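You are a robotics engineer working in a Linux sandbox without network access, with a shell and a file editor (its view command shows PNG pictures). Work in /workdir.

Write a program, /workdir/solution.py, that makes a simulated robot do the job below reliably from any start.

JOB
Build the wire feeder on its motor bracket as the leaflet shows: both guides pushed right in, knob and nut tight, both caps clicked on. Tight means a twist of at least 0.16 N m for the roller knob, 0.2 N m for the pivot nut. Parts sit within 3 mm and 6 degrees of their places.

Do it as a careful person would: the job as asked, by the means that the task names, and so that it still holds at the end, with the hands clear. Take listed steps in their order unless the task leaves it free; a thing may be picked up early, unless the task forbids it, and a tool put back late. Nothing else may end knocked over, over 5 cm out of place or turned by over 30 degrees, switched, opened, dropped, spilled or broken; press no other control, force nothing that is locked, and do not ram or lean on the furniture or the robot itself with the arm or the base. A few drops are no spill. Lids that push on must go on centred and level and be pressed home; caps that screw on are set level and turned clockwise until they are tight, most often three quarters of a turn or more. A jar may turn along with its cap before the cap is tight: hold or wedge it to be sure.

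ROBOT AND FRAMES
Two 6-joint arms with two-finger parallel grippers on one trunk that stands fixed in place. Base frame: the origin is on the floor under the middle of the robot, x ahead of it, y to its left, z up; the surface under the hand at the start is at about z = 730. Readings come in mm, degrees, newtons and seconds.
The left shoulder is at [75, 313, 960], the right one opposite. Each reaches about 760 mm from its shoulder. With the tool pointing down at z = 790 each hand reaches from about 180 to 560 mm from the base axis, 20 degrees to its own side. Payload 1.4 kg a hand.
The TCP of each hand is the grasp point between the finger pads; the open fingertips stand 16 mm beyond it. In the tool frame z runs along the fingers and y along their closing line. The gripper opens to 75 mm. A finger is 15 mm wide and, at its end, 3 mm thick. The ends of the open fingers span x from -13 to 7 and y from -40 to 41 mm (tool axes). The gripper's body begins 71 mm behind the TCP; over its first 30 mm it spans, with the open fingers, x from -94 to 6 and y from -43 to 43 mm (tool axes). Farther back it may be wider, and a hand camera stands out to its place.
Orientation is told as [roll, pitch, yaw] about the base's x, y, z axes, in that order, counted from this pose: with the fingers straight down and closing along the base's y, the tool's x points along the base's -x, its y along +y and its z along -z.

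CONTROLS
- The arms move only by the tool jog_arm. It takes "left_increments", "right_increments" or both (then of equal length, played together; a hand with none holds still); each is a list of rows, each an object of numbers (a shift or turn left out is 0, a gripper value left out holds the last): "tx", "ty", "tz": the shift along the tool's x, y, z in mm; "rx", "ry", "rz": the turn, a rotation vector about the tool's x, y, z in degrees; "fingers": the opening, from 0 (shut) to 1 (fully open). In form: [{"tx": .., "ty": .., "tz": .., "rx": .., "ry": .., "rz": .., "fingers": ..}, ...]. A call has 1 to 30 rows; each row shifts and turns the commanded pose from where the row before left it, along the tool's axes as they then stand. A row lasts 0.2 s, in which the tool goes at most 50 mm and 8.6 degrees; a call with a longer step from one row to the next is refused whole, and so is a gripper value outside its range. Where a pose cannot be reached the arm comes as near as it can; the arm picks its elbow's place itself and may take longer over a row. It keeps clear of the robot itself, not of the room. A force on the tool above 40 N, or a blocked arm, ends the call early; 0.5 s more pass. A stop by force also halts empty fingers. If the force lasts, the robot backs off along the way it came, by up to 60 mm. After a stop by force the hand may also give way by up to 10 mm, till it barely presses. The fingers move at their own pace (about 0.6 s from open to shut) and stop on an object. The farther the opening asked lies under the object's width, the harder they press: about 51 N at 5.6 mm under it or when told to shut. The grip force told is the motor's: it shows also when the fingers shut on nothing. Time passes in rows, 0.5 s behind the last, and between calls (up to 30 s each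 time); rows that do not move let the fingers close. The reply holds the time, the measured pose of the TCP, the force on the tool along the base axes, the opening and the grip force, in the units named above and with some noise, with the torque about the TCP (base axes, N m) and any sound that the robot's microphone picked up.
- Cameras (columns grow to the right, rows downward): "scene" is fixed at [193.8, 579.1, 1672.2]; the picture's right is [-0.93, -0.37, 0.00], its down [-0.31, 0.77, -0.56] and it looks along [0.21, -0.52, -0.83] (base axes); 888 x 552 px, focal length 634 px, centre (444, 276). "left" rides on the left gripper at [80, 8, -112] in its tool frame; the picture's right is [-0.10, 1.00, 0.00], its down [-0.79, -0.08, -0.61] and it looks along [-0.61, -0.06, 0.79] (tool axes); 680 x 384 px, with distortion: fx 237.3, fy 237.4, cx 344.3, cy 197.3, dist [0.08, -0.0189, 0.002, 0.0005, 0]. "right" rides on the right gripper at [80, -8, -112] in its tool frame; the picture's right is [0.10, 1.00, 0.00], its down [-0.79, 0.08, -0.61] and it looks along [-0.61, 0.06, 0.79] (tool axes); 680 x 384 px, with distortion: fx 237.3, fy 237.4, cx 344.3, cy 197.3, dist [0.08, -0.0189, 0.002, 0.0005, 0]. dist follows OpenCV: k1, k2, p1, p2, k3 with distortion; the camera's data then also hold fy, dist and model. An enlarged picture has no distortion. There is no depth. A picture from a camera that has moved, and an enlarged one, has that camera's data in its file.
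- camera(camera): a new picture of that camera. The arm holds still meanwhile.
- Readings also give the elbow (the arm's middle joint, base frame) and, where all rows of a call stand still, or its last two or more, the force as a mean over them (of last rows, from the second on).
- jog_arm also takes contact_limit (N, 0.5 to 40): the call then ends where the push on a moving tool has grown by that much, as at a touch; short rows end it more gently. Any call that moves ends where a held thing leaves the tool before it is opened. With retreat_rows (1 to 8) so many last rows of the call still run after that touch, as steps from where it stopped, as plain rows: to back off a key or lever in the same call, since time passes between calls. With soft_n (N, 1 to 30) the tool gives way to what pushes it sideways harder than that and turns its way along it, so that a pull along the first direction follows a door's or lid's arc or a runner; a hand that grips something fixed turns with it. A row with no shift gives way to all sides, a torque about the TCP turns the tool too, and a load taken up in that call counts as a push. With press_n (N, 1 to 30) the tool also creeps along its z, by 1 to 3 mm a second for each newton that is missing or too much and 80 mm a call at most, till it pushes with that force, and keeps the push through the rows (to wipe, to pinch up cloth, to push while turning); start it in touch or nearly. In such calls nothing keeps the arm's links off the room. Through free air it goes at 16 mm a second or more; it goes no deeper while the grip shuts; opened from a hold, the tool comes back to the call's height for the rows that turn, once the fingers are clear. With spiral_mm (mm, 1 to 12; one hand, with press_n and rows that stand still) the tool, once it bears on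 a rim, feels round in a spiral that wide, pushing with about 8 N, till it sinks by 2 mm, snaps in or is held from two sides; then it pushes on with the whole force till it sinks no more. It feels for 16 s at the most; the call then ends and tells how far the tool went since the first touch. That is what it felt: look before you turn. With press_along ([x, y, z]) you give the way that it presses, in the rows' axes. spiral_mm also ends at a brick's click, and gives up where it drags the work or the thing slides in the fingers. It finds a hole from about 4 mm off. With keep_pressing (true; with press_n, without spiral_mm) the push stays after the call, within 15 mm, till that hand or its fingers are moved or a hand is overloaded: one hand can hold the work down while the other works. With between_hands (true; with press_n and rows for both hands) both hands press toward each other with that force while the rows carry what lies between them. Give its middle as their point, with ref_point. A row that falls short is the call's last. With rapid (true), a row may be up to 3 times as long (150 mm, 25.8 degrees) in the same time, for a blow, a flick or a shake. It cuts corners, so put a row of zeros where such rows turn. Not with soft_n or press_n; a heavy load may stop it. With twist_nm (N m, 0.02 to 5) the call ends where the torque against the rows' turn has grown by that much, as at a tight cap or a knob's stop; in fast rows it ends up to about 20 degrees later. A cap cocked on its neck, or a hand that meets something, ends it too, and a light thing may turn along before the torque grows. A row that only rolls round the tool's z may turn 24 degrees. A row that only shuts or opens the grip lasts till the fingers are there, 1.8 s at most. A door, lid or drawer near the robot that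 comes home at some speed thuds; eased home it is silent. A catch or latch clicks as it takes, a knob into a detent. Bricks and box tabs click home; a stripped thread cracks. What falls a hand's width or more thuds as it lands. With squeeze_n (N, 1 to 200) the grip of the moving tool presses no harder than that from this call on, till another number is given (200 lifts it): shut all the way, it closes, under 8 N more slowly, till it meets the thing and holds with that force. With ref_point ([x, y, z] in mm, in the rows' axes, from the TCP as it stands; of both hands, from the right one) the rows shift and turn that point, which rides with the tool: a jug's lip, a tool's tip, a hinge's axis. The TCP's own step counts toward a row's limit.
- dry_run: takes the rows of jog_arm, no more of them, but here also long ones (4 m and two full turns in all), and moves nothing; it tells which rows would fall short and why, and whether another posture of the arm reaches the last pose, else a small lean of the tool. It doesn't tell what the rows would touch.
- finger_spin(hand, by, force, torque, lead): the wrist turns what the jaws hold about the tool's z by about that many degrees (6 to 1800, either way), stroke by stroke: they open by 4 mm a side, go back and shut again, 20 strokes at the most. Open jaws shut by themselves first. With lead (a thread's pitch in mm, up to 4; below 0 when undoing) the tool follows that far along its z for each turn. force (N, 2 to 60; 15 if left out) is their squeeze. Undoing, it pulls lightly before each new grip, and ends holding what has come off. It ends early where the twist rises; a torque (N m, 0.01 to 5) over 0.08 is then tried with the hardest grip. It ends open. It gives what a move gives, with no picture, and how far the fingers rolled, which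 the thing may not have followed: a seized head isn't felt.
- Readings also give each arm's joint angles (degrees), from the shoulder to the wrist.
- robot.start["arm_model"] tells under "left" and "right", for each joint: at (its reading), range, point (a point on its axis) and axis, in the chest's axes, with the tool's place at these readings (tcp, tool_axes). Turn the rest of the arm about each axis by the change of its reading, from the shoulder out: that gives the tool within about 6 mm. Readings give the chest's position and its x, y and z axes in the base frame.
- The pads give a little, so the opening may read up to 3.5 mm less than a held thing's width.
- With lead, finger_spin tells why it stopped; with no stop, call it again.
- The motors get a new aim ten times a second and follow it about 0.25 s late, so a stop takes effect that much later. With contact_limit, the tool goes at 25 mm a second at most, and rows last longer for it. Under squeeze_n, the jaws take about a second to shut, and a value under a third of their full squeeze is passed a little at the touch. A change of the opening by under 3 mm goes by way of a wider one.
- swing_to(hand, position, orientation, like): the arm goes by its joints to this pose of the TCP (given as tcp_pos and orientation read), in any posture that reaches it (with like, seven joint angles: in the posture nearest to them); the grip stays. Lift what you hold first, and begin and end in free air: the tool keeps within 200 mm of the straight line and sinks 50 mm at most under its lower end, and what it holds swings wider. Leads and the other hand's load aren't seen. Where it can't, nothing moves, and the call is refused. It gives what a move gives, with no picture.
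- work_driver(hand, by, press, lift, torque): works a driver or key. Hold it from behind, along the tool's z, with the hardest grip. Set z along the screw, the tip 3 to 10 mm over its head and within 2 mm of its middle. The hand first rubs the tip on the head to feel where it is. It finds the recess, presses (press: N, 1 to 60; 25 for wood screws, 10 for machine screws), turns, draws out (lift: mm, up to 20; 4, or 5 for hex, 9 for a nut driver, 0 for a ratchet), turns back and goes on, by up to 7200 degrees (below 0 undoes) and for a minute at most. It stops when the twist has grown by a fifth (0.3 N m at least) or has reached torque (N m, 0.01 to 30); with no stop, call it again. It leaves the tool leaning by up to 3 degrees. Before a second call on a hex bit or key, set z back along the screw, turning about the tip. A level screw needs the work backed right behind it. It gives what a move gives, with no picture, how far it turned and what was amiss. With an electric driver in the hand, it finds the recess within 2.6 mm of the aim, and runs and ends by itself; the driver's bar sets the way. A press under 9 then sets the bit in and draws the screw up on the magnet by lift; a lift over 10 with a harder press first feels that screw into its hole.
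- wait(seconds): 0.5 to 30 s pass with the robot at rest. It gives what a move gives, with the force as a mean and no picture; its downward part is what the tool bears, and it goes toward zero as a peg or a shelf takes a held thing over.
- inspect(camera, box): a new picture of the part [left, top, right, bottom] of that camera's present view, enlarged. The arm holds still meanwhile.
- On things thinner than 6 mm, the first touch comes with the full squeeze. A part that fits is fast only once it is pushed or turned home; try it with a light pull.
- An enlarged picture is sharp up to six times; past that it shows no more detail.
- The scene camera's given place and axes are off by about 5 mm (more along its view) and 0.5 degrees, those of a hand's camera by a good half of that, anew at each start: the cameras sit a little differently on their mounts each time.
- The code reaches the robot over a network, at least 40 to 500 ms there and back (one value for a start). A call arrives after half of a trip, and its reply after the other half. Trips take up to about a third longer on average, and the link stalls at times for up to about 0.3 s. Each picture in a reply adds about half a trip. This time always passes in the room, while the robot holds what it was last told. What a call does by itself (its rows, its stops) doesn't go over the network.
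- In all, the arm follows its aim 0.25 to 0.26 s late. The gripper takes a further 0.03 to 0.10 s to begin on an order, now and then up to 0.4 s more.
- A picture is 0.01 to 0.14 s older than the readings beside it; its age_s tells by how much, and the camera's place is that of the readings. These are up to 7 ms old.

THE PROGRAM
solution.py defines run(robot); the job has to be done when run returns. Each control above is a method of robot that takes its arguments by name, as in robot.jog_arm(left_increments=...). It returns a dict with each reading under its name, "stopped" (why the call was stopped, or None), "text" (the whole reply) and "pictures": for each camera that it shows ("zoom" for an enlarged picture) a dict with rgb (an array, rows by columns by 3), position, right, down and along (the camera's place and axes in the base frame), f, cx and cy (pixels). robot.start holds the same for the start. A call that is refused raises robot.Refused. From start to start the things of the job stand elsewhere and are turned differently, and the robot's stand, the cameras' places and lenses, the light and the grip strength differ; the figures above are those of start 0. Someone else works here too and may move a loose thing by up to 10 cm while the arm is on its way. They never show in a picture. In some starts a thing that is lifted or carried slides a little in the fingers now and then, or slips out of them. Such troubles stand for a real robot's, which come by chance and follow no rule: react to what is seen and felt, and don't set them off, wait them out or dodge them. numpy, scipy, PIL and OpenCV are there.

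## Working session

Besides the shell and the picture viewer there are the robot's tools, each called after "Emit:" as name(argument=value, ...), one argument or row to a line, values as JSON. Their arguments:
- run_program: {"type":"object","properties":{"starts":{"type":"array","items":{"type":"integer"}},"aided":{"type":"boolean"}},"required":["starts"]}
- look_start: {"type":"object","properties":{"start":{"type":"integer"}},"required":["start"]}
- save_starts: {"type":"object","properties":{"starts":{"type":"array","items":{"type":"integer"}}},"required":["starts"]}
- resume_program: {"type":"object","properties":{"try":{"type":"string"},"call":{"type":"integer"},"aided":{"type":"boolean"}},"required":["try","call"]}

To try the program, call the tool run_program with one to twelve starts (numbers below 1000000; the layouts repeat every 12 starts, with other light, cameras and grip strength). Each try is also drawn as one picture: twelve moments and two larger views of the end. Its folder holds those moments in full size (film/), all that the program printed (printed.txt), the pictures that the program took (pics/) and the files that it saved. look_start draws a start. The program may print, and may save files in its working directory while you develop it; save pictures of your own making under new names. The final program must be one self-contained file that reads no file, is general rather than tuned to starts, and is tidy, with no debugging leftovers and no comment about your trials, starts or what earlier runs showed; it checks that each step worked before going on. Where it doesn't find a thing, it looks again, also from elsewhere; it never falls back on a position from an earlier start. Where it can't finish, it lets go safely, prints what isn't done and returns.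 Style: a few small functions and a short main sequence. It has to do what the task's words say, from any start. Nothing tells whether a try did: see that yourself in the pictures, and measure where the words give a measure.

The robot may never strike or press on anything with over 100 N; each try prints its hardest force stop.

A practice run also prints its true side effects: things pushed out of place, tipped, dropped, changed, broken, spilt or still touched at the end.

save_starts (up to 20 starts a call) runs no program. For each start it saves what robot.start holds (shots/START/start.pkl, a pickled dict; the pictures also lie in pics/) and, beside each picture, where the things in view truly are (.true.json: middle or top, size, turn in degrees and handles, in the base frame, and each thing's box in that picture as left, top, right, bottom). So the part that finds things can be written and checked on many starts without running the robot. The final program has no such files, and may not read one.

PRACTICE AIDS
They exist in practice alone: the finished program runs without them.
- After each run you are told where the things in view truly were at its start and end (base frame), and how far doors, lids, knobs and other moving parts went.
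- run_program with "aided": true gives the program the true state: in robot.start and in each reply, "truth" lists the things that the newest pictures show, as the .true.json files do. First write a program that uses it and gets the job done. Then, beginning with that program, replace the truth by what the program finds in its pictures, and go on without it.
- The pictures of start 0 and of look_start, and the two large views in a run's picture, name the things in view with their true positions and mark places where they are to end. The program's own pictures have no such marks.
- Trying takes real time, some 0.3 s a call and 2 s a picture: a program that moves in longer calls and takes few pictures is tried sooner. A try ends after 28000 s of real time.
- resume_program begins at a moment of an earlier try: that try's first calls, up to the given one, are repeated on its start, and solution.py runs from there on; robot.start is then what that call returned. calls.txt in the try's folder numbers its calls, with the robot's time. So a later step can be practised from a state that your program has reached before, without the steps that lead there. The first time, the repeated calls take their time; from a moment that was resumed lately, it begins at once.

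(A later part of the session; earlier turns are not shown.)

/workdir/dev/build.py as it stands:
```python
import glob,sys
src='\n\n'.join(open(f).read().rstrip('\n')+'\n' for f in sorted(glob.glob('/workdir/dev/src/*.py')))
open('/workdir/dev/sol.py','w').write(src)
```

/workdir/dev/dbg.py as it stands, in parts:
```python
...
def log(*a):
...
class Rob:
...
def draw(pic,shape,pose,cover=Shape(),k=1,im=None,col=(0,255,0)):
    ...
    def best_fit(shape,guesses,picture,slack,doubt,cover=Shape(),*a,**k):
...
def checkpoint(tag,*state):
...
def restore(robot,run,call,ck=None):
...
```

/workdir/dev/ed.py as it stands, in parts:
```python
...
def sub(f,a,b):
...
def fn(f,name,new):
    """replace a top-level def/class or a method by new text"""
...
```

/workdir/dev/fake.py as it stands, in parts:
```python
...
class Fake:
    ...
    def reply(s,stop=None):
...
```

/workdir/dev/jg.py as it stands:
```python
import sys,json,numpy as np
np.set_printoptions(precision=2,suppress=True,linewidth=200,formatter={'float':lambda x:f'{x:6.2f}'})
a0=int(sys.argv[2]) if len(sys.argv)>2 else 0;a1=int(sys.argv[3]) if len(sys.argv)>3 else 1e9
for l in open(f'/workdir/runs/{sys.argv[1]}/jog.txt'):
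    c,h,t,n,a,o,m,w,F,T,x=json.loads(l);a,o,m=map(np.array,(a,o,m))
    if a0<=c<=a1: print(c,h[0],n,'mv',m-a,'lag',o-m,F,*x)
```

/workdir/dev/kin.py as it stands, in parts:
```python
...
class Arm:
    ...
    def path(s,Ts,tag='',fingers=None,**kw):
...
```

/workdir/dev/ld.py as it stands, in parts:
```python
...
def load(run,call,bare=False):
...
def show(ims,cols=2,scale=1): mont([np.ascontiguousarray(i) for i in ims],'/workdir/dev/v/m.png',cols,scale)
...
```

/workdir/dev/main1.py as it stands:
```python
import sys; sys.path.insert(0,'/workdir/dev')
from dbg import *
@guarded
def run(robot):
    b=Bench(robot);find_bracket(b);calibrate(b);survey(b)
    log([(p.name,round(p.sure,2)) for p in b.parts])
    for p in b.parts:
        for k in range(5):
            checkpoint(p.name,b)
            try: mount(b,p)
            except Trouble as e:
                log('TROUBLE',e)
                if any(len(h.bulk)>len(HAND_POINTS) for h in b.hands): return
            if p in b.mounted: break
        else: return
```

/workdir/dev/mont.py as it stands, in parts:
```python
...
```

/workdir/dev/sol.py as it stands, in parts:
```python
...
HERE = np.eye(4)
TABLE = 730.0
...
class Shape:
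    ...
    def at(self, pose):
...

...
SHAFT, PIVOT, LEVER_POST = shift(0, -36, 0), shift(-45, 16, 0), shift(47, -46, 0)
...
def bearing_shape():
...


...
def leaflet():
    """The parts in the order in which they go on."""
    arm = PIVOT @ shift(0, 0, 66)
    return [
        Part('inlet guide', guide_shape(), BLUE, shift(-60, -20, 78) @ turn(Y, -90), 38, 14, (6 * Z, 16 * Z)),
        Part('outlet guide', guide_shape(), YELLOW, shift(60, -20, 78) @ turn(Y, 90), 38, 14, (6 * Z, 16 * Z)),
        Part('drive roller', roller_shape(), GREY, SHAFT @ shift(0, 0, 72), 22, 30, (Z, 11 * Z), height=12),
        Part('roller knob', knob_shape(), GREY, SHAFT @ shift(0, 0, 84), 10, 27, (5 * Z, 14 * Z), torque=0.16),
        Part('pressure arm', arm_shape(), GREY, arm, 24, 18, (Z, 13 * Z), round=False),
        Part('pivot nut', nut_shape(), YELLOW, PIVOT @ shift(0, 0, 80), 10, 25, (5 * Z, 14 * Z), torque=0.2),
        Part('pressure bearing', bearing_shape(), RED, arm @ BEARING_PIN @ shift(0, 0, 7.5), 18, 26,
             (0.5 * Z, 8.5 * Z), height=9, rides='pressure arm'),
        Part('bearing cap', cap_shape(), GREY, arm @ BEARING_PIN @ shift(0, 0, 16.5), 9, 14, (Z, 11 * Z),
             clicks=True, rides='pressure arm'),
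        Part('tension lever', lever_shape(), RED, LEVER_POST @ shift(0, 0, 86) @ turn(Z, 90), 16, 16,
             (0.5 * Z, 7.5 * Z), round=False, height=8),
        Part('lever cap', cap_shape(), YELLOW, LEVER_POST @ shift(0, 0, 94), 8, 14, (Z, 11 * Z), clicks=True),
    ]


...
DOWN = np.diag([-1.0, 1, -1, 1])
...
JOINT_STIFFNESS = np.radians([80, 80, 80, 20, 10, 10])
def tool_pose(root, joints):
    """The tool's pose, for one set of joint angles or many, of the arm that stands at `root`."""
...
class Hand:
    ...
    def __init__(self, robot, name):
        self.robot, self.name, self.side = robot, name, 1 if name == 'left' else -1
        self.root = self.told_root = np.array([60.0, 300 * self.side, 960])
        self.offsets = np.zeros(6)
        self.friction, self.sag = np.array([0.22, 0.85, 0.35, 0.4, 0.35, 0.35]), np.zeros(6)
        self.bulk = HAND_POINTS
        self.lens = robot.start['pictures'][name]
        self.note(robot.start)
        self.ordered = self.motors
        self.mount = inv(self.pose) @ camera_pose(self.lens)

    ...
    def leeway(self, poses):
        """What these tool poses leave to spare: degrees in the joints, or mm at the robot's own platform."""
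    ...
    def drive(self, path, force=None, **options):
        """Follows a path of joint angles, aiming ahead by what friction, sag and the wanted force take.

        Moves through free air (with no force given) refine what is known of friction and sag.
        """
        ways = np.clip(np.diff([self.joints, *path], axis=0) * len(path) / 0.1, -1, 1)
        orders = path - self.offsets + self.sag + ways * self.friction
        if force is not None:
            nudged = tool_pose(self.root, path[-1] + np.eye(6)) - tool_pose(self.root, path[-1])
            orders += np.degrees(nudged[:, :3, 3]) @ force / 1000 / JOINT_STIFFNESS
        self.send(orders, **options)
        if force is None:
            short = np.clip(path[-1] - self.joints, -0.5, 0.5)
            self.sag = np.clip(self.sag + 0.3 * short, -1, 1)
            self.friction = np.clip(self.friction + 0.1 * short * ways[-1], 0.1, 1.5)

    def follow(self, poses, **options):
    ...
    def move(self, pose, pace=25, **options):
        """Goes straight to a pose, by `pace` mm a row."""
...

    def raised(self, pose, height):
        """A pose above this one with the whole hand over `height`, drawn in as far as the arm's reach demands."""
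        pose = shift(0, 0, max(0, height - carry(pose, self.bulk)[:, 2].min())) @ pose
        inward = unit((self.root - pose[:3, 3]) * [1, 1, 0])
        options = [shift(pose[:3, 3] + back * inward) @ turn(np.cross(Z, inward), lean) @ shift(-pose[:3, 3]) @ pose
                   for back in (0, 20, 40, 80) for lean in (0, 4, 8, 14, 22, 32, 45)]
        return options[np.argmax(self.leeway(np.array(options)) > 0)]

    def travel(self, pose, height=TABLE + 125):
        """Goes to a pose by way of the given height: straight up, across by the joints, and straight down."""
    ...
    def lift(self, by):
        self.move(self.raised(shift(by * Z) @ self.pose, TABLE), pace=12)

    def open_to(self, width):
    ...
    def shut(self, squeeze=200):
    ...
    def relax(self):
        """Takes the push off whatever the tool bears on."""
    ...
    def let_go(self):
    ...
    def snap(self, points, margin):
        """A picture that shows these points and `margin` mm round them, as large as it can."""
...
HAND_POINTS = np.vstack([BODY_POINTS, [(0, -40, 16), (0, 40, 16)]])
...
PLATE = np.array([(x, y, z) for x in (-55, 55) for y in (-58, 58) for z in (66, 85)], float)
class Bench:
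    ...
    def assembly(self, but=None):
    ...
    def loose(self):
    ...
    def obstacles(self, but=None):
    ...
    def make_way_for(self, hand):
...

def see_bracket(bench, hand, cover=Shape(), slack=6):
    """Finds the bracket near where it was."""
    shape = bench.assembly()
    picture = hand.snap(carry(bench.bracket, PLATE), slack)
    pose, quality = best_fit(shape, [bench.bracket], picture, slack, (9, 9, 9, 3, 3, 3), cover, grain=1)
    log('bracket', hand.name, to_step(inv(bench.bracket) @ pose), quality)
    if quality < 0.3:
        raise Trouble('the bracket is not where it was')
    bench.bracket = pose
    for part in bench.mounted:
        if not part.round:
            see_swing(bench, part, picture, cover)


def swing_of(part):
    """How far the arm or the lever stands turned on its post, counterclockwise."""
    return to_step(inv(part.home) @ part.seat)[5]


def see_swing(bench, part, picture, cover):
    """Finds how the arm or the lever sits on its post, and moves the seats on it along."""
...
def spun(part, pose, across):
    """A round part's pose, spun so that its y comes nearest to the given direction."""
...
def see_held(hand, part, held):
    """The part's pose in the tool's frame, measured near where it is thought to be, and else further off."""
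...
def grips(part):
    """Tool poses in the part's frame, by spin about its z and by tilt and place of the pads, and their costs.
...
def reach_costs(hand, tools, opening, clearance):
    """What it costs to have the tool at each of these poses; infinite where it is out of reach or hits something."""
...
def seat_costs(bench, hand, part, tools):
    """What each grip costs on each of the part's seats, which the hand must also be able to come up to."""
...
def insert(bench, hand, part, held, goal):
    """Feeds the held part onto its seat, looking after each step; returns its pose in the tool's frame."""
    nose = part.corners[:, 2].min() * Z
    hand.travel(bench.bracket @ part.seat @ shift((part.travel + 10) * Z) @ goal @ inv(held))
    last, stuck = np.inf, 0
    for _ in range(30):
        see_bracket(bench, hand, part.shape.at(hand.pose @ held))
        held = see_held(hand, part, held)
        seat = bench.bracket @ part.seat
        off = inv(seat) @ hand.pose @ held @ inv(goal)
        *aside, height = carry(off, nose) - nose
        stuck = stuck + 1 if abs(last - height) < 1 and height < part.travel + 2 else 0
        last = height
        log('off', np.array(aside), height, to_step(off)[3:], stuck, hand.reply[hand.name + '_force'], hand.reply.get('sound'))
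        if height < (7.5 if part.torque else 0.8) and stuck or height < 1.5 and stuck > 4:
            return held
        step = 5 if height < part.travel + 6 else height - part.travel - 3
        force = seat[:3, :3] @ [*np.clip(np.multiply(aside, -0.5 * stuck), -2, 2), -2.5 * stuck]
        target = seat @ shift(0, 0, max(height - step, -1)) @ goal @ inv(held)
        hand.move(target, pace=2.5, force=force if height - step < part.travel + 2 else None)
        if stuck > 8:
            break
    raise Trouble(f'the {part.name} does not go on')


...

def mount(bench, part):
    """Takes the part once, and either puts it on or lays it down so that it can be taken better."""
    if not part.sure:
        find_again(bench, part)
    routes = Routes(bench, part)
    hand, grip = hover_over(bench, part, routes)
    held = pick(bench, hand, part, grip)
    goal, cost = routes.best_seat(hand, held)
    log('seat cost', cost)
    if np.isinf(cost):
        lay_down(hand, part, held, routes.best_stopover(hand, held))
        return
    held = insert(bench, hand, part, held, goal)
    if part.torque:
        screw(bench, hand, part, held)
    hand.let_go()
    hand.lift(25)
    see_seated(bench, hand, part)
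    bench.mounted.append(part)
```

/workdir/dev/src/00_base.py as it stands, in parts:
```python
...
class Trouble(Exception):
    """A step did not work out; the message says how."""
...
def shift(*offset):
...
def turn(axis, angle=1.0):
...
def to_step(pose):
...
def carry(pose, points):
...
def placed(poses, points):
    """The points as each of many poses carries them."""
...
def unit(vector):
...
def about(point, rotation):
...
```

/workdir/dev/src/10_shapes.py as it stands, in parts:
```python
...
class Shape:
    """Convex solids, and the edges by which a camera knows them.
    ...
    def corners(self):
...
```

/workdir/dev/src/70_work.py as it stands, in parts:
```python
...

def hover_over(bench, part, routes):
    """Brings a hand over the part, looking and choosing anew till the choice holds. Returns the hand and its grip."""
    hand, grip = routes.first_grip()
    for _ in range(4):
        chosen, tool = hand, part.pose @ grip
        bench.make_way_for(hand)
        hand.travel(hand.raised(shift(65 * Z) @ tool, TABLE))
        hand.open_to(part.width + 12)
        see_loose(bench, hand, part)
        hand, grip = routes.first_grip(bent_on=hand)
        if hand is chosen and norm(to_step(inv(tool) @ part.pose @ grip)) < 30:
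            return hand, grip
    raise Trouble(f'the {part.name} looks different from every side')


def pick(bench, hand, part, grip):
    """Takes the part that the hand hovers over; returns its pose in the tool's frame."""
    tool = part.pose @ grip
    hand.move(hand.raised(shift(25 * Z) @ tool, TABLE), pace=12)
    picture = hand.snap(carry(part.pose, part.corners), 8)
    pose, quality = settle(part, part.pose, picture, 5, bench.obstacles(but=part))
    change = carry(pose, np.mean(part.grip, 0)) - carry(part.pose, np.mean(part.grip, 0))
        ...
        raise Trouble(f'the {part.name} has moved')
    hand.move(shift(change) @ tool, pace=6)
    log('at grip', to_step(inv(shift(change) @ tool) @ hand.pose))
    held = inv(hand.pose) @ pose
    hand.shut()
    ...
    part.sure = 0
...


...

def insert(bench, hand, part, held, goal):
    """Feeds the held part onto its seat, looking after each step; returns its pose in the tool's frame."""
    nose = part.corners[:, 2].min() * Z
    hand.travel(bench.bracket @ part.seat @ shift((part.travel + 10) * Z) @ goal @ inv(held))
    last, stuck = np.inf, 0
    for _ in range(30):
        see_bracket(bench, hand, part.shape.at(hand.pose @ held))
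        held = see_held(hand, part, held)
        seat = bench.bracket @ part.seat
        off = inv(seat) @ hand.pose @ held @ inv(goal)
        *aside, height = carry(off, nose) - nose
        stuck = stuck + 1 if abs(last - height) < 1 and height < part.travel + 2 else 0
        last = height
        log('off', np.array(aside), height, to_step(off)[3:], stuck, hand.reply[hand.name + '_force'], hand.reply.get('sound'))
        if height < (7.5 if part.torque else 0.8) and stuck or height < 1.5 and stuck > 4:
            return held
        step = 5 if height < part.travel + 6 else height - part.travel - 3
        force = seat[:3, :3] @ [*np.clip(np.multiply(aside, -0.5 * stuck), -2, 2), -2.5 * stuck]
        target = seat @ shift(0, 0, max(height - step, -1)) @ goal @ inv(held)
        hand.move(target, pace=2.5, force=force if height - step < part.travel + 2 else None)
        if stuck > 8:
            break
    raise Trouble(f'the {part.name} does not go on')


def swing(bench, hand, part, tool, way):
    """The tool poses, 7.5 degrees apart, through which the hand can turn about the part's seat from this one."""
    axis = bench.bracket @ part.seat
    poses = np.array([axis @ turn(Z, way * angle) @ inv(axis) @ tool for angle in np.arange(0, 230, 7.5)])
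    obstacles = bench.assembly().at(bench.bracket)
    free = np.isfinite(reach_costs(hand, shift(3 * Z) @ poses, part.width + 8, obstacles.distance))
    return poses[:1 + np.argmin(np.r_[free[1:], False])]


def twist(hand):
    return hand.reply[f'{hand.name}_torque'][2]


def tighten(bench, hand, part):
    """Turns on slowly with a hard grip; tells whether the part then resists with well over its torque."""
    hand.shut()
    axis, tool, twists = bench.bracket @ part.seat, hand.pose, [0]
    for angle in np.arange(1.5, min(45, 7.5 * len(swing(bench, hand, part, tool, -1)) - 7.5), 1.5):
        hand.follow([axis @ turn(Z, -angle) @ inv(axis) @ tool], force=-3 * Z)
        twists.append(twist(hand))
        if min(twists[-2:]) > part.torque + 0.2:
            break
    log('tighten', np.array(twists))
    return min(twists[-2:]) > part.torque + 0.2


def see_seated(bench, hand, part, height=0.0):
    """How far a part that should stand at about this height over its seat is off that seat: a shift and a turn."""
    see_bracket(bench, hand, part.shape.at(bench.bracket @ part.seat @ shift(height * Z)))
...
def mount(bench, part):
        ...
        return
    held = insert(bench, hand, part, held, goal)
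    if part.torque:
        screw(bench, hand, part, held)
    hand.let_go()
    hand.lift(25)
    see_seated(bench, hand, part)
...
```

```bash
cd /workdir; grep -n '(\|swing\|brack\|CHECK' runs/027_start1/o.txt | cut -d: -f2- | cut -c1-170
```

```text
[505] bracket right [ 1.52 -2.59 -0.89 -0.38  0.08  0.81] 0.84
[505] swing pressure arm [-0.23  0.11  0.03  0.01 -0.16  0.48] 0.62
[510] 126 0.11 [0.7, -2.1, -0.5] [-0.23  1.2   0.56  0.61  0.19 -0.34] 23.20 [(817.0, 52.0), (781.0, -85.0), (810.0, -85.0)]
[514] 135 0.23 [-2.0, -4.0, 1.0] [-0.17  1.63  0.84  0.2   0.06 -0.71] 23.20 [(817.0, 44.0), (781.0, -85.0), (810.0, -85.0)]
[518] 144 0.39 [-4.0, -6.1, 0.5] [-0.17  1.34  1.43 -0.57 -0.13 -1.41] 23.20 [(817.0, 36.0), (781.0, -85.0), (810.0, -85.0)]
[521] 150 0.57 [-6.0, -7.4, 0.9] [-0.27  1.5   1.04 -0.16  0.17 -1.43] 23.20 [(817.0, 31.0), (781.0, -85.0), (810.0, -85.0)]
[523] 153 0.60 [0.2, -3.8, -4.4] [-0.13  0.89  0.33  0.52 -0.2  -2.34] 23.20 [(817.0, 29.0), (781.0, -86.0), (810.0, -85.0)]
[526] 159 0.54 [0.8, -2.7, 2.4] [-0.09  1.64  0.87  0.03 -0.33 -2.91] 23.40 [(817.0, 24.0), (781.0, -86.0), (810.0, -85.0)]
[528] 162 0.61 [-1.8, -4.1, 1.3] [-0.09  1.8   0.55  0.33 -0.31 -3.23] 23.40 [(817.0, 21.0), (781.0, -86.0), (810.0, -85.0)]
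[530] 165 0.62 [-0.9, -4.1, 1.3] [-0.33  1.4   1.33 -0.55  0.21 -2.92] 23.60 [(817.0, 20.0), (781.0, -86.0), (810.0, -86.0)]
[532] 168 0.68 [-2.6, -5.1, -0.4] [-0.59  1.14  0.45  0.29 -0.06 -3.36] 23.60 [(817.0, 18.0), (781.0, -86.0), (810.0, -86.0)]
[534] 171 0.62 [-2.4, -4.7, 2.2] [-0.34  1.67  0.81  0.05  0.08 -3.29] 23.60 [(817.0, 16.0), (781.0, -87.0), (810.0, -87.0)]
[536] 174 0.61 [1.3, -0.2, 2.8] [-0.64  1.61  1.   -0.18 -0.23 -3.17] 23.70 [(817.0, 15.0), (781.0, -87.0), (810.0, -87.0)]
[538] 177 0.65 [0.6, -3.4, 2.0] [-0.35  1.78  0.63  0.08 -0.17 -3.08] 23.80 [(817.0, 15.0), (781.0, -87.0), (810.0, -87.0)]
[540] 180 0.45 [-4.6, -4.3, 3.1] [-0.77  1.41  1.32 -0.79 -0.36 -2.61] 23.80 [(817.0, 14.0), (781.0, -87.0), (810.0, -87.0)]
[544] 189 0.29 [-4.6, -5.2, 1.2] [-0.45  1.61  0.98 -0.6  -0.48 -1.59] 23.10 [(817.0, 14.0), (781.0, -87.0), (810.0, -87.0)]
[548] 198 0.41 [-5.8, -2.9, 1.4] [-0.98  1.37  1.43 -1.05 -0.59 -1.96] 22.90 [(817.0, 14.0), (781.0, -87.0), (810.0, -87.0)]
[551] 204 0.53 [2.2, 0.5, 2.5] [-1.06  1.37  1.47 -0.92 -0.34 -2.02] 22.80 [(817.0, 13.0), (781.0, -87.0), (810.0, -87.0)]
[553] 207 0.24 [-0.3, 0.0, 1.1] [-1.1   1.35  1.48 -1.1   0.09 -0.8 ] 22.20 [(817.0, 13.0), (781.0, -87.0), (810.0, -87.0)]
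[562] 9 0.30 [5.2, 1.0, 3.4] [-0.48  0.05  1.84 -2.32  0.23 -1.89] 23.70 [(817.0, 13.0), (781.0, -87.0), (810.0, -87.0)]
[564] 12 0.53 [9.4, 3.5, 2.4] [-0.86  0.36  1.32 -1.85  0.17 -1.98] 23.60 [(817.0, 13.0), (781.0, -87.0), (810.0, -87.0)]
[567] 18 0.37 [7.0, 2.7, 1.4] [-0.92  0.66  0.79 -1.34  0.42 -2.04] 23.20 [(817.0, 12.0), (781.0, -87.0), (810.0, -87.0)]
[569] 21 0.58 [-4.5, -3.9, 0.8] [-0.75  0.35  1.23 -1.9   0.43 -2.88] 23.20 [(817.0, 12.0), (781.0, -87.0), (810.0, -87.0)]
[571] 24 0.57 [4.5, 1.8, 1.6] [-0.97  0.19  1.53 -2.21  0.31 -3.55] 23.40 [(817.0, 12.0), (781.0, -87.0), (810.0, -87.0)]
[573] 27 0.88 [7.8, 1.3, 1.4] [-0.74  0.3   1.42 -2.17  0.28 -4.19] 23.40 [(817.0, 11.0), (781.0, -87.0), (810.0, -87.0)]
[575] 30 0.71 [4.3, 1.8, 1.1] [-0.98  0.14  1.59 -2.31  0.04 -4.07] 23.60 [(817.0, 10.0), (781.0, -87.0), (810.0, -87.0)]
[577] 33 0.66 [-0.5, -1.0, 2.1] [-0.84  0.42  1.1  -1.57 -0.59 -3.38] 23.70 [(817.0, 10.0), (781.0, -87.0), (810.0, -87.0)]
[579] 36 0.65 [-0.2, 0.1, -0.1] [-1.06  0.19  1.54 -2.03 -0.59 -3.65] 23.70 [(817.0, 9.0), (781.0, -87.0), (810.0, -87.0)]
[581] 39 0.59 [5.3, 1.7, -1.0] [-0.88  0.05  1.8  -2.15 -0.77 -3.4 ] 23.70 [(817.0, 9.0), (781.0, -87.0), (810.0, -87.0)]
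[583] 42 0.52 [-1.2, -1.5, -0.2] [-0.99  0.12  1.54 -1.83 -0.85 -3.38] 23.70 [(817.0, 9.0), (781.0, -87.0), (810.0, -87.0)]
[585] 45 0.39 [-4.0, -2.2, -0.4] [-0.61  0.25  1.3  -1.35 -0.82 -2.73] 23.60 [(817.0, 8.0), (781.0, -87.0), (810.0, -87.0)]
[587] 48 0.53 [9.1, 2.9, 1.8] [-0.96  0.07  1.81 -1.71 -1.06 -2.39] 23.40 [(817.0, 8.0), (781.0, -87.0), (810.0, -87.0)]
[590] 54 0.67 [8.4, 2.0, 0.8] [-0.63  0.06  1.72 -1.45 -1.21 -2.6 ] 23.10 [(817.0, 8.0), (781.0, -87.0), (810.0, -87.0)]
[592] 57 0.69 [8.2, 2.5, 1.1] [-0.91  0.31  1.16 -0.8  -1.61 -3.46] 23.20 [(817.0, 7.0), (781.0, -87.0), (810.0, -87.0)]
[594] 60 0.73 [6.1, 0.7, 1.2] [-0.61  0.1   1.62 -1.4  -1.38 -4.22] 23.20 [(817.0, 7.0), (781.0, -87.0), (810.0, -87.0)]
[596] 63 0.88 [9.8, 2.4, 0.3] [-0.97  0.17  1.5  -1.2  -1.41 -4.33] 23.40 [(817.0, 5.0), (781.0, -88.0), (810.0, -88.0)]
[598] 66 0.69 [0.6, -2.1, 1.6] [-0.61  0.04  1.63 -1.19 -0.97 -3.19] 23.40 [(817.0, 2.0), (781.0, -91.0), (810.0, -91.0)]
[600] 69 0.98 [8.7, 2.1, 0.8] [-1.01 -0.13  2.07 -1.74 -1.14 -4.31] 23.40 [(817.0, 0.0), (781.0, -92.0), (810.0, -92.0)]
[604] bracket right [ 0.37 -1.15  2.78 -1.02 -0.75 -1.79] 0.26
[604] Traceback (most recent call last):
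    try: f(Rob(robot))
    h.lift(30);b.mounted.append(p);see_bracket(b,h,slack=12)
  File "/workdir/dev/sol.py", line 918, in see_bracket
    raise Trouble('the bracket is not where it was')
sol.Trouble: the bracket is not where it was
```

```bash
cd /workdir/dev; python3 - <<'E'
from ed import *
fn('50_','see_bracket','''
def see_bracket(bench, hand, cover=Shape(), slack=6):
    """Finds the bracket near where it was, and else further off."""
    best = HERE, 0.0
    for slack, headings in ((slack, [0]), (max(slack, 40), range(-21, 22, 3))):
        picture = hand.snap(carry(bench.bracket, PLATE), slack)
        guesses = [bench.bracket @ turn(Z, heading) for heading in headings]
        fit = best_fit(bench.assembly(), guesses, picture, slack, (9, 9, 9, 3, 3, 3), cover, grain=1 + slack / 40)
        best = max(best, fit, key=lambda fit: fit[1])
        if best[1] > 0.55:
            break
    pose, quality = best
    log('bracket', hand.name, to_step(inv(bench.bracket) @ pose), quality)
    if quality < 0.38:
        raise Trouble('the bracket is not where it was')
    bench.bracket = pose
    for part in bench.mounted:
        if not part.round:
            see_swing(bench, part, picture, cover)
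''')
sub('70_','''def mount(bench''','''def push_back(bench, arm):
    """Swings the pressure arm away from the roller with a fingertip, till the bearing has room."""
    tips = np.array([shift(92, -22, 23) @ spin @ turn(Y, tilt) @ DOWN @ shift(-16 * Z)
                     for spin in SPINS for tilt in range(-45, 46, 15)])
    costs = [reach_costs(hand, bench.bracket @ arm.seat @ tips, 0, bench.obstacles().distance) for hand in bench.hands]
    which, tip = np.unravel_index(np.argmin(costs), np.shape(costs))
    hand = bench.hands[which]
    bench.make_way_for(hand)
    hand.travel(shift(25 * Z) @ bench.bracket @ arm.seat @ tips[tip])
    hand.open_to(2)
    see_bracket(bench, hand)
    for angle in swing_of(arm) + np.arange(0, 36, 1.2):
        hand.move(bench.bracket @ arm.home @ turn(Z, angle) @ tips[tip], pace=5, force=np.zeros(3))
        see_bracket(bench, hand)
        log('push', angle, hand.reply[hand.name + '_force'], to_step(inv(hand.pose) @ bench.bracket @ arm.home @ turn(Z, angle) @ tips[tip]))
        if swing_of(arm) > 0:
            break
    hand.relax()
    hand.lift(25)


def mount(bench''')
sub('70_',''', hand.reply.get('sound'))''',''')''')
E
python3 build.py
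cat > ../solution.py <<'E'
import sys; sys.path.insert(0,'/workdir/dev')
from dbg import *
@guarded
def run(robot):
    b=restore(robot,'025_start1',558,404);h=b.hands[1];p=b.parts[5]
    h.open_to(40);h.lift(30);b.mounted.append(p);see_bracket(b,h,slack=12)
    push_back(b,b.parts[4])
    for p in b.loose():
        for k in range(5):
            checkpoint(p.name,b)
            try: mount(b,p)
            except Trouble as e:
                log('TROUBLE',e)
                if any(len(h.bulk)>len(HAND_POINTS) for h in b.hands): return
            if p in b.mounted: break
        else: return
E
```

```text
(no output)
```

Emit:
resume_program(
  try="025_start1",
  call=558,
)

```text
start 1: the program ran to its end; ended at 1202 s after 90 calls; force stops 0; side effects: none; picture: runs/028_start1/film.png
truly, at the start (base frame, mm): feed motor bracket middle [463.0, -117.0, 781.0], turned -87.0 degrees; drive roller middle [236.0, -65.0, 736.0], turned -176.0 degrees; inlet guide middle [487.0, 124.0, 746.0], turned -164.0 degrees; outlet guide middle [456.0, -394.0, 746.0], turned 127.0 degrees; pressure arm middle [366.0, 235.0, 754.0], turned -159.0 degrees; pressure bearing middle [295.0, -183.0, 734.0], turned -86.0 degrees; tension lever middle [285.0, -379.0, 738.0], turned 5.0 degrees; roller knob middle [303.0, -70.0, 738.0], turned 81.0 degrees; pivot nut middle [493.0, 12.0, 737.0], turned -4.0 degrees; bearing cap middle [257.0, -464.0, 736.0], turned -141.0 degrees; lever cap middle [369.0, -481.0, 736.0], turned -7.0 degrees; roller parts board middle [403.0, 154.0, 742.0], turned -103.0 degrees; lever parts board middle [423.0, -324.0, 742.0], turned -96.0 degrees
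truly, at the end (base frame, mm): feed motor bracket middle [458.0, -135.0, 781.0], turned -85.0 degrees; inlet guide middle [434.0, -88.0, 807.0], turned 92.0 degrees; outlet guide middle [443.0, -186.0, 807.0], turned -85.0 degrees; pressure arm middle [458.0, -135.0, 810.0], turned -91.0 degrees; pressure bearing middle [294.0, -182.0, 743.0], turned -100.0 degrees; tension lever middle [285.0, -379.0, 738.0], turned 5.0 degrees; pivot nut middle [470.0, -89.0, 817.0], turned 4.0 degrees; bearing cap middle [257.0, -464.0, 736.0], turned -141.0 degrees; lever cap middle [369.0, -481.0, 736.0], turned -7.0 degrees; lever parts board middle [423.0, -324.0, 742.0], turned -96.0 degrees; roller parts board middle [403.0, 154.0, 742.0], turned -103.0 degrees; wire feeder leaflet middle [739.0, -152.0, 863.0], turned -94.0 degrees
truly, parts that move: castor wheel turns from 0 (shut) to 360 (open) degrees: -0.1 at the start, -0.1 to -0.1 on the way, -0.1 at the end
```

```bash
cd /workdir; cut -c1-150 runs/028_start1/o.txt
```

```text
[561] bracket right [ 5.96 -0.24  0.5  -0.3  -0.33  0.42] 0.83
[561] swing pressure arm [-0.2  -0.01  0.17 -0.07  0.13 -7.03] 0.77
[564] bracket right [-1.81 -1.29 -2.04  0.22  0.2   0.47] 0.87
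[564] swing pressure arm [ 0.32  0.19  0.04 -0.11 -0.15 -7.17] 0.67
[566] bracket right [-1.95 -0.45 -0.    0.12 -0.1   0.17] 0.85
[566] swing pressure arm [ 0.29  0.26 -0.16 -0.06 -0.2  -7.23] 0.68
[566] push -7.17 [-0.4, -1.2, 1.3] [-1.62  0.7  -1.37  0.49  0.73  0.63]
[568] bracket right [-0.06  0.07  0.77  0.06  0.1   0.12] 0.85
[568] swing pressure arm [ 0.3   0.26 -0.11 -0.   -0.17 -7.23] 0.65
[568] push -5.97 [2.7, 0.2, -1.2] [ 0.48 -1.37 -3.08  0.36  0.65  0.7 ]
[570] bracket right [ 1.62 -0.89 -0.57 -0.23 -0.16 -0.14] 0.81
[570] swing pressure arm [ 0.31  0.24 -0.16 -0.07 -0.2  -7.22] 0.60
[570] push -4.77 [-3.5, -0.7, -0.6] [ 1.27 -3.81 -2.96  0.79  0.57  0.94]
[572] bracket right [ 1.3   0.68 -0.24 -0.03  0.05 -0.18] 0.83
[572] swing pressure arm [ 0.31  0.21 -0.13 -0.   -0.2  -7.19] 0.60
[572] push -3.57 [-4.4, -0.9, -0.4] [ 1.7  -1.51 -2.05  0.45  0.61  0.82]
[574] bracket right [ 0.08  0.04  0.15  0.07 -0.   -0.01] 0.84
[574] swing pressure arm [ 0.34  0.2   0.    0.09 -0.18 -7.17] 0.59
[574] push -2.37 [-5.9, -0.9, -1.0] [ 0.76 -1.12 -1.47  0.31  0.63  0.63]
[576] bracket right [-1.8   0.33  0.27  0.06  0.06  0.18] 0.83
[576] swing pressure arm [ 0.46 -0.06  0.52  0.13 -0.09 -6.98] 0.58
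[576] push -1.17 [1.2, -0.1, 0.0] [ 1.6  -2.32 -1.92  0.67  0.59  0.65]
[578] bracket right [ 1.48  0.95 -0.19  0.08 -0.03 -0.18] 0.83
[578] swing pressure arm [ 0.42  0.08  0.51  0.14 -0.08 -7.04] 0.58
[578] push 0.03 [-3.5, 0.7, 0.6] [ 2.57 -2.42 -1.45  0.53  0.64  0.33]
[580] bracket right [ 0.17  0.26 -0.11  0.04  0.   -0.07] 0.81
[580] swing pressure arm [ 0.47  0.1   0.37  0.08 -0.14 -7.04] 0.59
[580] push 1.23 [-2.4, 1.3, 2.6] [ 3.43 -4.06 -1.51  1.16  0.85  0.19]
[582] bracket right [ 0.33  0.47  0.2   0.03 -0.02 -0.04] 0.81
[582] swing pressure arm [ 0.48  0.07  0.5   0.13 -0.14 -6.99] 0.59
[582] push 2.43 [-4.3, 1.0, 1.3] [ 4.35 -5.77 -1.61  1.38  1.09  0.13]
[584] bracket right [-0.03 -0.07 -0.26 -0.03 -0.04  0.06] 0.81
[584] swing pressure arm [ 0.46  0.19  0.48  0.1  -0.11 -7.06] 0.62
[584] push 3.63 [-2.3, 1.5, 1.9] [ 5.3  -7.46 -1.7   1.73  1.22  0.37]
[586] bracket right [ 0.05  0.16 -0.05  0.03  0.03 -0.09] 0.76
[586] swing pressure arm [ 0.52  0.11  0.5   0.06 -0.16 -6.99] 0.60
[586] push 4.83 [-5.0, 0.5, 2.9] [ 6.22 -9.06 -1.89  2.15  1.7   0.47]
[588] bracket right [-0.15 -0.31  0.06  0.01  0.08  0.11] 0.79
[588] swing pressure arm [ 0.58  0.16  0.61  0.08 -0.15 -6.97] 0.62
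[588] push 6.03 [-2.9, 2.1, 2.7] [  7.16 -10.71  -2.05   2.47   1.94   0.16]
[590] bracket right [ 0.37 -0.05 -0.29 -0.04 -0.05 -0.09] 0.78
[590] swing pressure arm [ 0.51  0.14  0.52  0.07 -0.14 -6.92] 0.63
[590] push 7.23 [-10.1, -0.7, 3.2] [  8.24 -12.29  -2.28   2.7    2.07   0.26]
[592] bracket right [-0.14  0.13 -0.09  0.08 -0.07  0.04] 0.79
[592] swing pressure arm [ 0.59  0.19  0.6   0.05 -0.15 -6.89] 0.63
[592] push 8.43 [-8.8, -0.2, 3.1] [  9.24 -13.83  -2.55   3.04   2.27   0.12]
[594] bracket right [ 0.21  0.27  0.42  0.02  0.05 -0.02] 0.80
[594] swing pressure arm [ 0.59  0.17  0.63  0.05 -0.15 -6.82] 0.64
[594] push 9.63 [-2.0, 3.5, 5.0] [ 10.32 -15.33  -2.9    3.36   2.63   0.36]
[596] bracket right [ 0.02  0.11 -0.07  0.03  0.   -0.  ] 0.81
[596] swing pressure arm [ 0.55  0.13  0.48  0.03 -0.17 -6.77] 0.66
[596] push 10.83 [-6.4, 0.5, 3.1] [ 11.39 -16.88  -3.27   3.57   2.85   0.27]
[598] bracket right [-0.15  0.03 -0.12 -0.02 -0.03  0.04] 0.81
[598] swing pressure arm [ 0.55  0.13  0.53  0.02 -0.17 -6.7 ] 0.64
[598] push 12.03 [-5.9, 1.9, 3.4] [ 12.34 -18.45  -4.27   3.92   3.57   0.15]
[600] bracket right [-0.16  0.34  0.11  0.12  0.01 -0.01] 0.80
[600] swing pressure arm [ 0.48  0.16  0.53  0.02 -0.12 -6.68] 0.65
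[600] push 13.23 [-6.1, 0.4, 4.8] [ 13.48 -19.82  -4.73   4.61   3.83   0.19]
[602] bracket right [-0.11 -0.12 -0.15 -0.04  0.02  0.09] 0.82
[602] swing pressure arm [ 0.45  0.2   0.29 -0.   -0.18 -6.68] 0.67
[602] push 14.43 [-6.2, 1.3, 4.8] [ 14.63 -21.22  -5.21   5.07   4.11  -0.08]
[604] bracket right [ 0.06 -0.07 -0.07 -0.01 -0.05 -0.08] 0.81
[604] swing pressure arm [ 0.42  0.14  0.26  0.01 -0.18 -6.59] 0.66
[604] push 15.63 [-9.4, -1.8, 3.4] [ 15.68 -22.8   -5.71   5.11   4.46  -0.38]
[606] bracket right [ 0.09  0.21  0.08 -0.02  0.01  0.  ] 0.81
[606] swing pressure arm [ 0.43  0.13  0.28 -0.02 -0.18 -6.51] 0.66
[606] push 16.83 [-6.5, 1.2, 5.0] [ 16.87 -24.24  -6.35   5.17   4.84  -0.37]
[608] bracket right [ 0.13  0.66  0.27  0.11  0.04 -0.01] 0.81
[608] swing pressure arm [ 0.44  0.21  0.38  0.07 -0.15 -6.44] 0.67
[608] push 18.03 [-7.2, 0.8, 4.1] [ 18.1  -25.49  -6.9    5.67   5.07  -0.34]
[610] bracket right [-0.08  0.08 -0.05  0.01  0.03 -0.04] 0.81
[610] swing pressure arm [ 0.34  0.23  0.17 -0.01 -0.13 -6.44] 0.68
[610] push 19.23 [-3.3, 2.1, 7.1] [ 19.41 -26.66  -7.46   5.98   5.25  -0.19]
[612] bracket right [-0.15 -0.41 -0.1  -0.09 -0.03  0.14] 0.80
[612] swing pressure arm [ 0.36  0.21  0.25  0.08 -0.11 -6.34] 0.67
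[612] push 20.43 [-8.5, -0.8, 4.2] [ 20.49 -28.26  -8.22   5.96   5.74  -0.39]
[614] bracket right [ 0.11  0.04  0.08 -0.01  0.02  0.  ] 0.81
[614] swing pressure arm [ 0.36  0.22  0.21  0.04 -0.16 -6.23] 0.69
[614] push 21.63 [-11.6, -0.6, 3.2] [ 21.84 -29.47  -8.69   6.16   5.82  -0.29]
[616] bracket right [ 0.25 -0.03 -0.35  0.05  0.03  0.1 ] 0.81
[616] swing pressure arm [ 0.36  0.24  0.18  0.03 -0.16 -6.15] 0.69
[616] push 22.83 [-12.3, -0.8, 4.4] [ 23.04 -30.64  -9.33   6.48   6.33  -0.35]
[618] bracket right [ 0.19  0.31  0.07  0.04 -0.07 -0.11] 0.80
[618] swing pressure arm [ 0.38  0.22  0.36  0.07 -0.1  -5.99] 0.71
[618] push 24.03 [-6.7, 0.5, 6.6] [ 24.38 -31.81  -9.9    6.56   6.61  -0.32]
[620] bracket right [-0.16 -0.07 -0.12  0.02  0.06  0.06] 0.82
[620] swing pressure arm [ 0.35  0.26  0.37  0.04 -0.1  -5.88] 0.71
[620] push 25.23 [-14.2, -1.6, 4.8] [ 25.6  -32.91 -10.42   6.88   6.88  -0.45]
[622] bracket right [-0.44  0.66  0.14  0.01  0.01  0.15] 0.83
[622] swing pressure arm [ 0.35  0.2   0.3   0.03 -0.14 -5.73] 0.70
[622] push 26.43 [-8.2, 0.3, 4.7] [ 26.93 -34.04 -10.94   7.08   6.99  -0.49]
[624] bracket right [-0.23 -0.09 -0.02 -0.05  0.05 -0.07] 0.84
[624] swing pressure arm [ 0.4   0.25  0.4   0.08 -0.17 -5.6 ] 0.72
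[624] push 27.63 [-7.1, -1.1, 6.0] [ 28.05 -35.23 -11.63   7.43   7.26  -0.99]
[626] CHECKPOINT pressure bearing t 1132.60 cpu 13.25
[626] plan pressure bearing 6.22 direct 6.22 here 3.84 1 spin 30 tilt 0.00 3
[629] loose pressure bearing [ 294.87 -181.11  726.64] [ 0.   -0.01  1.  ] moved [-2.18  2.75  2.8 ] 0.84
[629] plan pressure bearing 2.44 direct 2.44 here 0.06 1 spin 165 tilt 0.00 3
[631] near [-0.2   0.25  1.28] 0.87
[632] at grip [ 1.55  2.37 -7.15 -0.06  0.85  0.34]
[633] closed 8.70 58.20
[634] TROUBLE the fingers missed the pressure bearing
[634] CHECKPOINT pressure bearing t 1148.20 cpu 14.97
[634] plan pressure bearing 6.10 direct 6.10 here 3.71 1 spin 180 tilt 0.00 3
[637] loose pressure bearing [ 298.07 -185.91  750.12] [-0.99  0.1  -0.01] moved [ 3.2  -4.8  23.48] 0.54
[637] plan pressure bearing 33.46 direct inf here 2.04 0 spin 0 tilt -60.00 2
[643] loose pressure bearing [ 297.35 -186.26  743.62] [-0.99  0.17  0.01] moved [-0.72 -0.35 -6.5 ] 0.64
[643] plan pressure bearing 44.02 direct inf here 2.29 1 spin 180 tilt 90.00 4
[648] loose pressure bearing [ 298.53 -182.62  739.94] [-0.99  0.17 -0.02] moved [ 1.19  3.64 -3.67] 0.67
[648] plan pressure bearing 33.54 direct inf here -1.16 1 spin 180 tilt 37.50 2
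[648] TROUBLE the right hand cannot reach that far
[648] CHECKPOINT pressure bearing t 1201.20 cpu 25.08
[648] plan pressure bearing 33.60 direct inf here 2.62 1 spin 180 tilt 37.50 2
[648] TROUBLE the right hand cannot reach that far
[648] CHECKPOINT pressure bearing t 1201.20 cpu 32.74
[648] plan pressure bearing 33.60 direct inf here 2.62 1 spin 180 tilt 37.50 2
[648] TROUBLE the right hand cannot reach that far
[648] CHECKPOINT pressure bearing t 1201.20 cpu 40.28
[648] plan pressure bearing 33.60 direct inf here 2.62 1 spin 180 tilt 37.50 2
[648] TROUBLE the right hand cannot reach that far
[648] END t 1201.20 cpu 47.74
```

```bash
cd /workdir; python3 dev/jg.py 028_start1 625 634; cd dev; cat > /tmp/t.py <<'E'
import sys;sys.path.insert(0,'/workdir/dev')
from ld import *
root=np.array([60.,-300,960])
def gap(q):
    c=placed(tool_pose(root,np.array(q)),HAND_CORNERS);return (norm(np.maximum(np.abs(c-PLATFORM_MIDDLE)-PLATFORM_HALF_SIZE,0),axis=-1)).round()
for l in open('../runs/028_start1/jog.txt'):
    j=json.loads(l)
    if 626<j[0]<634: print(j[0],j[5],gap(j[5]),gap(j[6]),tool_pose(root,np.array(j[6]))[:3,3])
show([draw(load('028_start1',c)[0],bearing_shape(),load('028_start1',c)[1]['T']) for c in (631,648)])
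E
python3 /tmp/t.py
```

```text
625 r 2 mv [  0.11  -0.67   0.94   0.00   0.33  -0.05] lag [ -0.45   0.90  -0.64  -0.69  -0.62   0.63] [8.2, 2.6, 1.6]
626 r 3 mv [  0.16  -2.10  -1.91   5.42   0.44  -0.03] lag [ -0.49  -0.42  -1.18  -0.55  -0.73   0.61] [2.9, 1.1, -1.9]
627 r 20 mv [ 13.40 -20.34  45.08 -34.44  -3.08 -72.63] lag [ -1.12   1.64   0.37  -2.67  -1.46   1.21] [0.9, -0.6, 2.1]
628 r 1 mv [  0.01  -0.01   0.02  -0.01   0.00  -0.01] lag [ -1.13   1.66   0.35  -2.66  -1.46   1.22] [0.0, -1.0, 2.1]
630 r 4 mv [  0.49   5.31   3.61  -9.83   0.04   1.51] lag [ -1.53   2.10  -0.06  -2.59  -1.48   2.08] [0.7, 0.4, 2.3]
632 r 5 mv [ -0.18   4.07  -0.04  -4.03  -1.13   0.08] lag [ -1.49   2.85  -0.47  -4.01  -0.55   2.14] [-1.4, -0.1, 3.0]
633 r 1 mv [ -0.04   0.85  -0.06  -0.86  -0.07   0.04] lag [ -1.45   2.01  -0.41  -3.15  -0.48   2.10] [-0.8, 0.5, 2.4]
634 r 1 mv [  0.02   0.01   0.05  -0.55  -0.07   0.09] lag [ -1.47   2.00  -0.46  -2.60  -0.42   2.01] [0.3, 0.6, 1.6]
627 [33.18, 20.265, 126.051, 34.51, -1.224, 45.106] [214. 176. 241. 234. 221. 124. 162. 134. 234. 115.] [205. 174. 235. 237. 214. 115. 160. 128. 237. 109.] [ 290.  -179.2  806.7]
628 [33.18, 20.265, 126.051, 34.51, -1.224, 45.106] [214. 176. 241. 234. 221. 124. 162. 134. 234. 115.] [205. 174. 235. 237. 214. 115. 160. 128. 237. 109.] [ 289.9 -179.2  806.7]
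630 [33.272, 26.016, 129.253, 24.754, -1.206, 47.477] [218. 166. 238. 209. 222. 130. 151. 129. 209. 115.] [206. 160. 229. 210. 212. 117. 145. 121. 210. 106.] [ 289.  -178.   769.5]
632 [33.135, 30.835, 128.798, 19.295, -1.406, 47.614] [231. 168. 244. 202. 228. 146. 152. 136. 202. 122.] [214. 159. 233. 201. 216. 128. 143. 125. 201. 110.] [ 293.8 -179.7  750.9]
633 [33.135, 30.835, 128.798, 19.295, -1.406, 47.614] [231. 168. 244. 202. 228. 146. 152. 136. 202. 122.] [216. 159. 234. 200. 217. 130. 143. 126. 200. 111.] [ 294.8 -179.5  747. ]
```

```bash
cd /workdir/dev; python3 - <<'E'
from ed import *
sub('40_','''            self.ordered = self.motors
            raise''','''            self.ordered = self.motors + self.sag
            raise''')
sub('40_','''            short = np.clip(path[-1] - self.joints, -0.5, 0.5)
            self.sag = np.clip(self.sag + 0.3 * short, -1, 1)
            self.friction = np.clip(self.friction + 0.1 * short * ways[-1], 0.1, 1.5)''','''            short = np.clip(path[-1] - self.joints, -1.5, 1.5)
            self.sag = np.clip(self.sag + 0.3 * short, -4, 4)
            self.friction = np.clip(self.friction + 0.1 * short.clip(-0.5, 0.5) * ways[-1], 0.1, 1.5)''')
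fn('40_','raised','''
    def raised(self, pose, height=TABLE):
        """A pose above this one with the whole hand over `height`, leant and shifted as the arm's reach demands."""
        pose = shift(0, 0, max(0, height - carry(pose, self.bulk)[:, 2].min())) @ pose
        if self.leeway(pose) > 0:
            return pose
        inward = unit((self.root - pose[:3, 3]) * [1, 1, 0])
        options = np.array([shift(back * way) @ about(pose[:3, 3], turn(np.cross(Z, way), lean)) @ pose
                            for back in (0, 20, 40, 80) for lean in (0, 4, 8, 14, 22, 32, 45) for way in (inward, X)])
        return options[np.argmax(np.minimum(self.leeway(options), 0))]
''')
sub('40_','self.raised(shift(by * Z) @ self.pose, TABLE)','self.raised(shift(by * Z) @ self.pose)')
sub('20_','''arm = PIVOT @ shift(0, 0, 66)''','''arm = PIVOT @ shift(0, 0, 66) @ turn(Z, 0.5)''')
sub('20_','''BEARING_PIN @ shift(0, 0, 7.5), 18''','''BEARING_PIN @ shift(0, 0, 7), 18''')
sub('20_','''BEARING_PIN @ shift(0, 0, 16.5), 9''','''BEARING_PIN @ shift(0, 0, 16), 9''')
sub('40_','''    def raised(''','''    def home_in(self, pose):
        """Goes the last few mm to a pose, and again till the readings agree with it."""
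        for _ in range(4):
            self.move(pose, pace=5, force=np.zeros(3))
            log('at grip', to_step(inv(pose) @ self.pose))
            if norm((self.pose - pose)[:3, 3] * [0.7, 0.7, 1]) < 1.2:
                break

    def raised(''')
sub('70_','''    hand.move(shift(change) @ tool, pace=6)
    log('at grip', to_step(inv(shift(change) @ tool) @ hand.pose))
''','''    hand.move(shift(change + 5 * Z) @ tool, pace=6)
    hand.home_in(shift(change) @ tool)
''')
fn('70_','insert','''
def insert(bench, hand, part, held, goal):
    """Feeds the held part onto its seat, looking after each step. Where it sticks, it backs off and tries beside that."""
    nose = part.corners[:, 2].min() * Z
    last, stuck, misses = np.inf, 0, 0
    for _ in range(70):
        see_bracket(bench, hand, part.shape.at(hand.pose @ held))
        held = see_held(hand, part, held)
        seat = bench.bracket @ part.seat
        off = inv(seat) @ hand.pose @ held @ inv(goal)
        *aside, height = carry(off, nose) - nose
        stuck = stuck + 1 if abs(last - height) < 1 and height < part.travel + 3 else 0
        last = height
        log('off', np.array(aside), height, to_step(off)[3:], stuck, hand.reply[hand.name + '_force'])
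        if part.clicks and height < 6 and stuck > 0:
            return press(bench, hand, part, held, goal)
        if stuck > (0 if height < (7.5 if part.torque else 0.8) else 1 if height < 2.2 else 9):
            return
        beside = SEARCH[misses] @ (inv(seat) @ spun(part, seat, hand.pose[:3, 1]))[:2, :2].T
        force = seat[:3, :3] @ [*np.clip(0.5 * stuck * (beside - aside), -2, 2), -2 * stuck]
        step = 5 if height < part.travel + 6 else height - part.travel - 3
        if stuck > 3:
            step, force, last, misses = -3, np.zeros(3), np.inf, misses + 1
        elif part.travel + 1 < height < part.travel + 6 and norm(aside - beside) > 1.5:
            step, last = height - part.travel - 2.5, np.inf
        target = seat @ shift(*beside, max(height - step, -1.5)) @ goal @ inv(held)
        hand.move(target, pace=2.5, force=force if min(height, height - step) < part.travel + 2 else None)
        if misses == len(SEARCH):
            break
    raise Trouble(f'the {part.name} does not go on')


def press(bench, hand, part, held, goal):
    tool = hand.pose
    for force in range(3, 40, 3):
        hand.move(tool, force=-force * Z)
        see_bracket(bench, hand, part.shape.at(hand.pose @ held))
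        held = see_held(hand, part, held)
        log('press', force, to_step(inv(bench.bracket @ part.seat) @ hand.pose @ held @ inv(goal)), hand.reply[hand.name + '_force'], hand.pose[2, 3] - tool[2, 3])
        if 'click' in hand.reply['text']:
            return
''')
sub('70_','''def hover_over''','''SEARCH = np.array([(0, 0), (0.8, 0), (-0.8, 0), (1.6, 0), (-1.6, 0), (0, 1), (0, -1), (2.5, 0), (-2.5, 0)])


def hover_over''')
fn('70_','twist','''
def twist(hand):
    """The clockwise twist of the tool, as the mean of the told torque and of what the last joint's lag stands for."""
    lag = (hand.motors + hand.sag - hand.ordered)[5]
    return (hand.reply[f'{hand.name}_torque'][2] + lag * JOINT_STIFFNESS[5]) / 2
''')
fn('70_','tighten','''
def tighten(bench, hand, part):
    """Makes a stroke step by step with a hard grip; tells whether the part resisted with well over its torque."""
    hand.shut()
    excess = []
    for pose in swing(bench, hand, part, hand.pose, -1)[1:]:
        hand.follow([pose], force=-Z)
        excess.append(max(0, twist(hand) - part.torque - 0.1))
        log('tighten', twist(hand), hand.reply[f'{hand.name}_torque'][2], hand.opening, hand.pose[2, 3] - pose[2, 3])
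        if hand.opening < part.width - 4:
            break
        if sum(excess[-6:]) > 0.4:
            return True
    return False
''')
fn('70_','screw','''
def turning_grip(bench, part):
    """The hand and the grip with which the part on its post can be turned the farthest and most easily."""
    tools, holds = grips(part)
    costs = np.array([seat_costs(bench, hand, part, tools)[0] for hand in bench.hands]) + holds
    which, grip = np.unravel_index(np.sum(1 / (costs + 5), 1).argmax(), costs[:, 0].shape)
    return bench.hands[which], tools[costs[which, :, grip].argmin(), grip]


def screw(bench, part, height):
    """Runs a part that has started on its thread down, stroke by stroke, and tightens it."""
    hand, grip = turning_grip(bench, part)
    bench.make_way_for(hand)
    grip = inv(bench.bracket @ part.seat) @ swing(bench, hand, part, bench.bracket @ part.seat @ grip, 1)[-1]
    hand.travel(hand.raised(shift(30 * Z) @ bench.bracket @ part.seat @ grip))
    hand.open_to(part.width + 12)
    for _ in range(60):
        height = see_seated(bench, hand, part, height)[2]
        start = bench.bracket @ part.seat @ shift(height * Z) @ grip
        hand.home_in(start)
        if height > 1.8:
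            hand.shut(25)
            hand.follow(swing(bench, hand, part, hand.pose, -1), force=-2 * Z)
            log('stroke', twist(hand), hand.opening)
        elif tighten(bench, hand, part):
            return hand
        hand.relax()
        hand.open_to(part.width + 12)
        turned = np.argmin(norm(swing(bench, hand, part, start, -1)[:, :3, 1] - hand.pose[:3, 1], axis=1))
        hand.follow(swing(bench, hand, part, start, -1)[turned::-1])
    raise Trouble(f'the {part.name} does not get tight')
''')
sub('70_','''    held = insert(bench, hand, part, held, goal)
    if part.torque:
        screw(bench, hand, part, held)
    hand.let_go()
''','''    hand.travel(bench.bracket @ part.seat @ shift((part.travel + 10) * Z) @ goal @ inv(held))
    insert(bench, hand, part, held, goal)
    if part.torque:
        hand.follow(swing(bench, hand, part, hand.pose, -1), force=-2 * Z)
        hand.let_go()
        hand = screw(bench, part, 5.5)
    hand.let_go()
''')
E
sed -i 's/, TABLE))/))/; s/, TABLE), pace/), pace/' src/70_work.py; python3 build.py; cp main1.py ../solution.py
```

```text
(no output)
```

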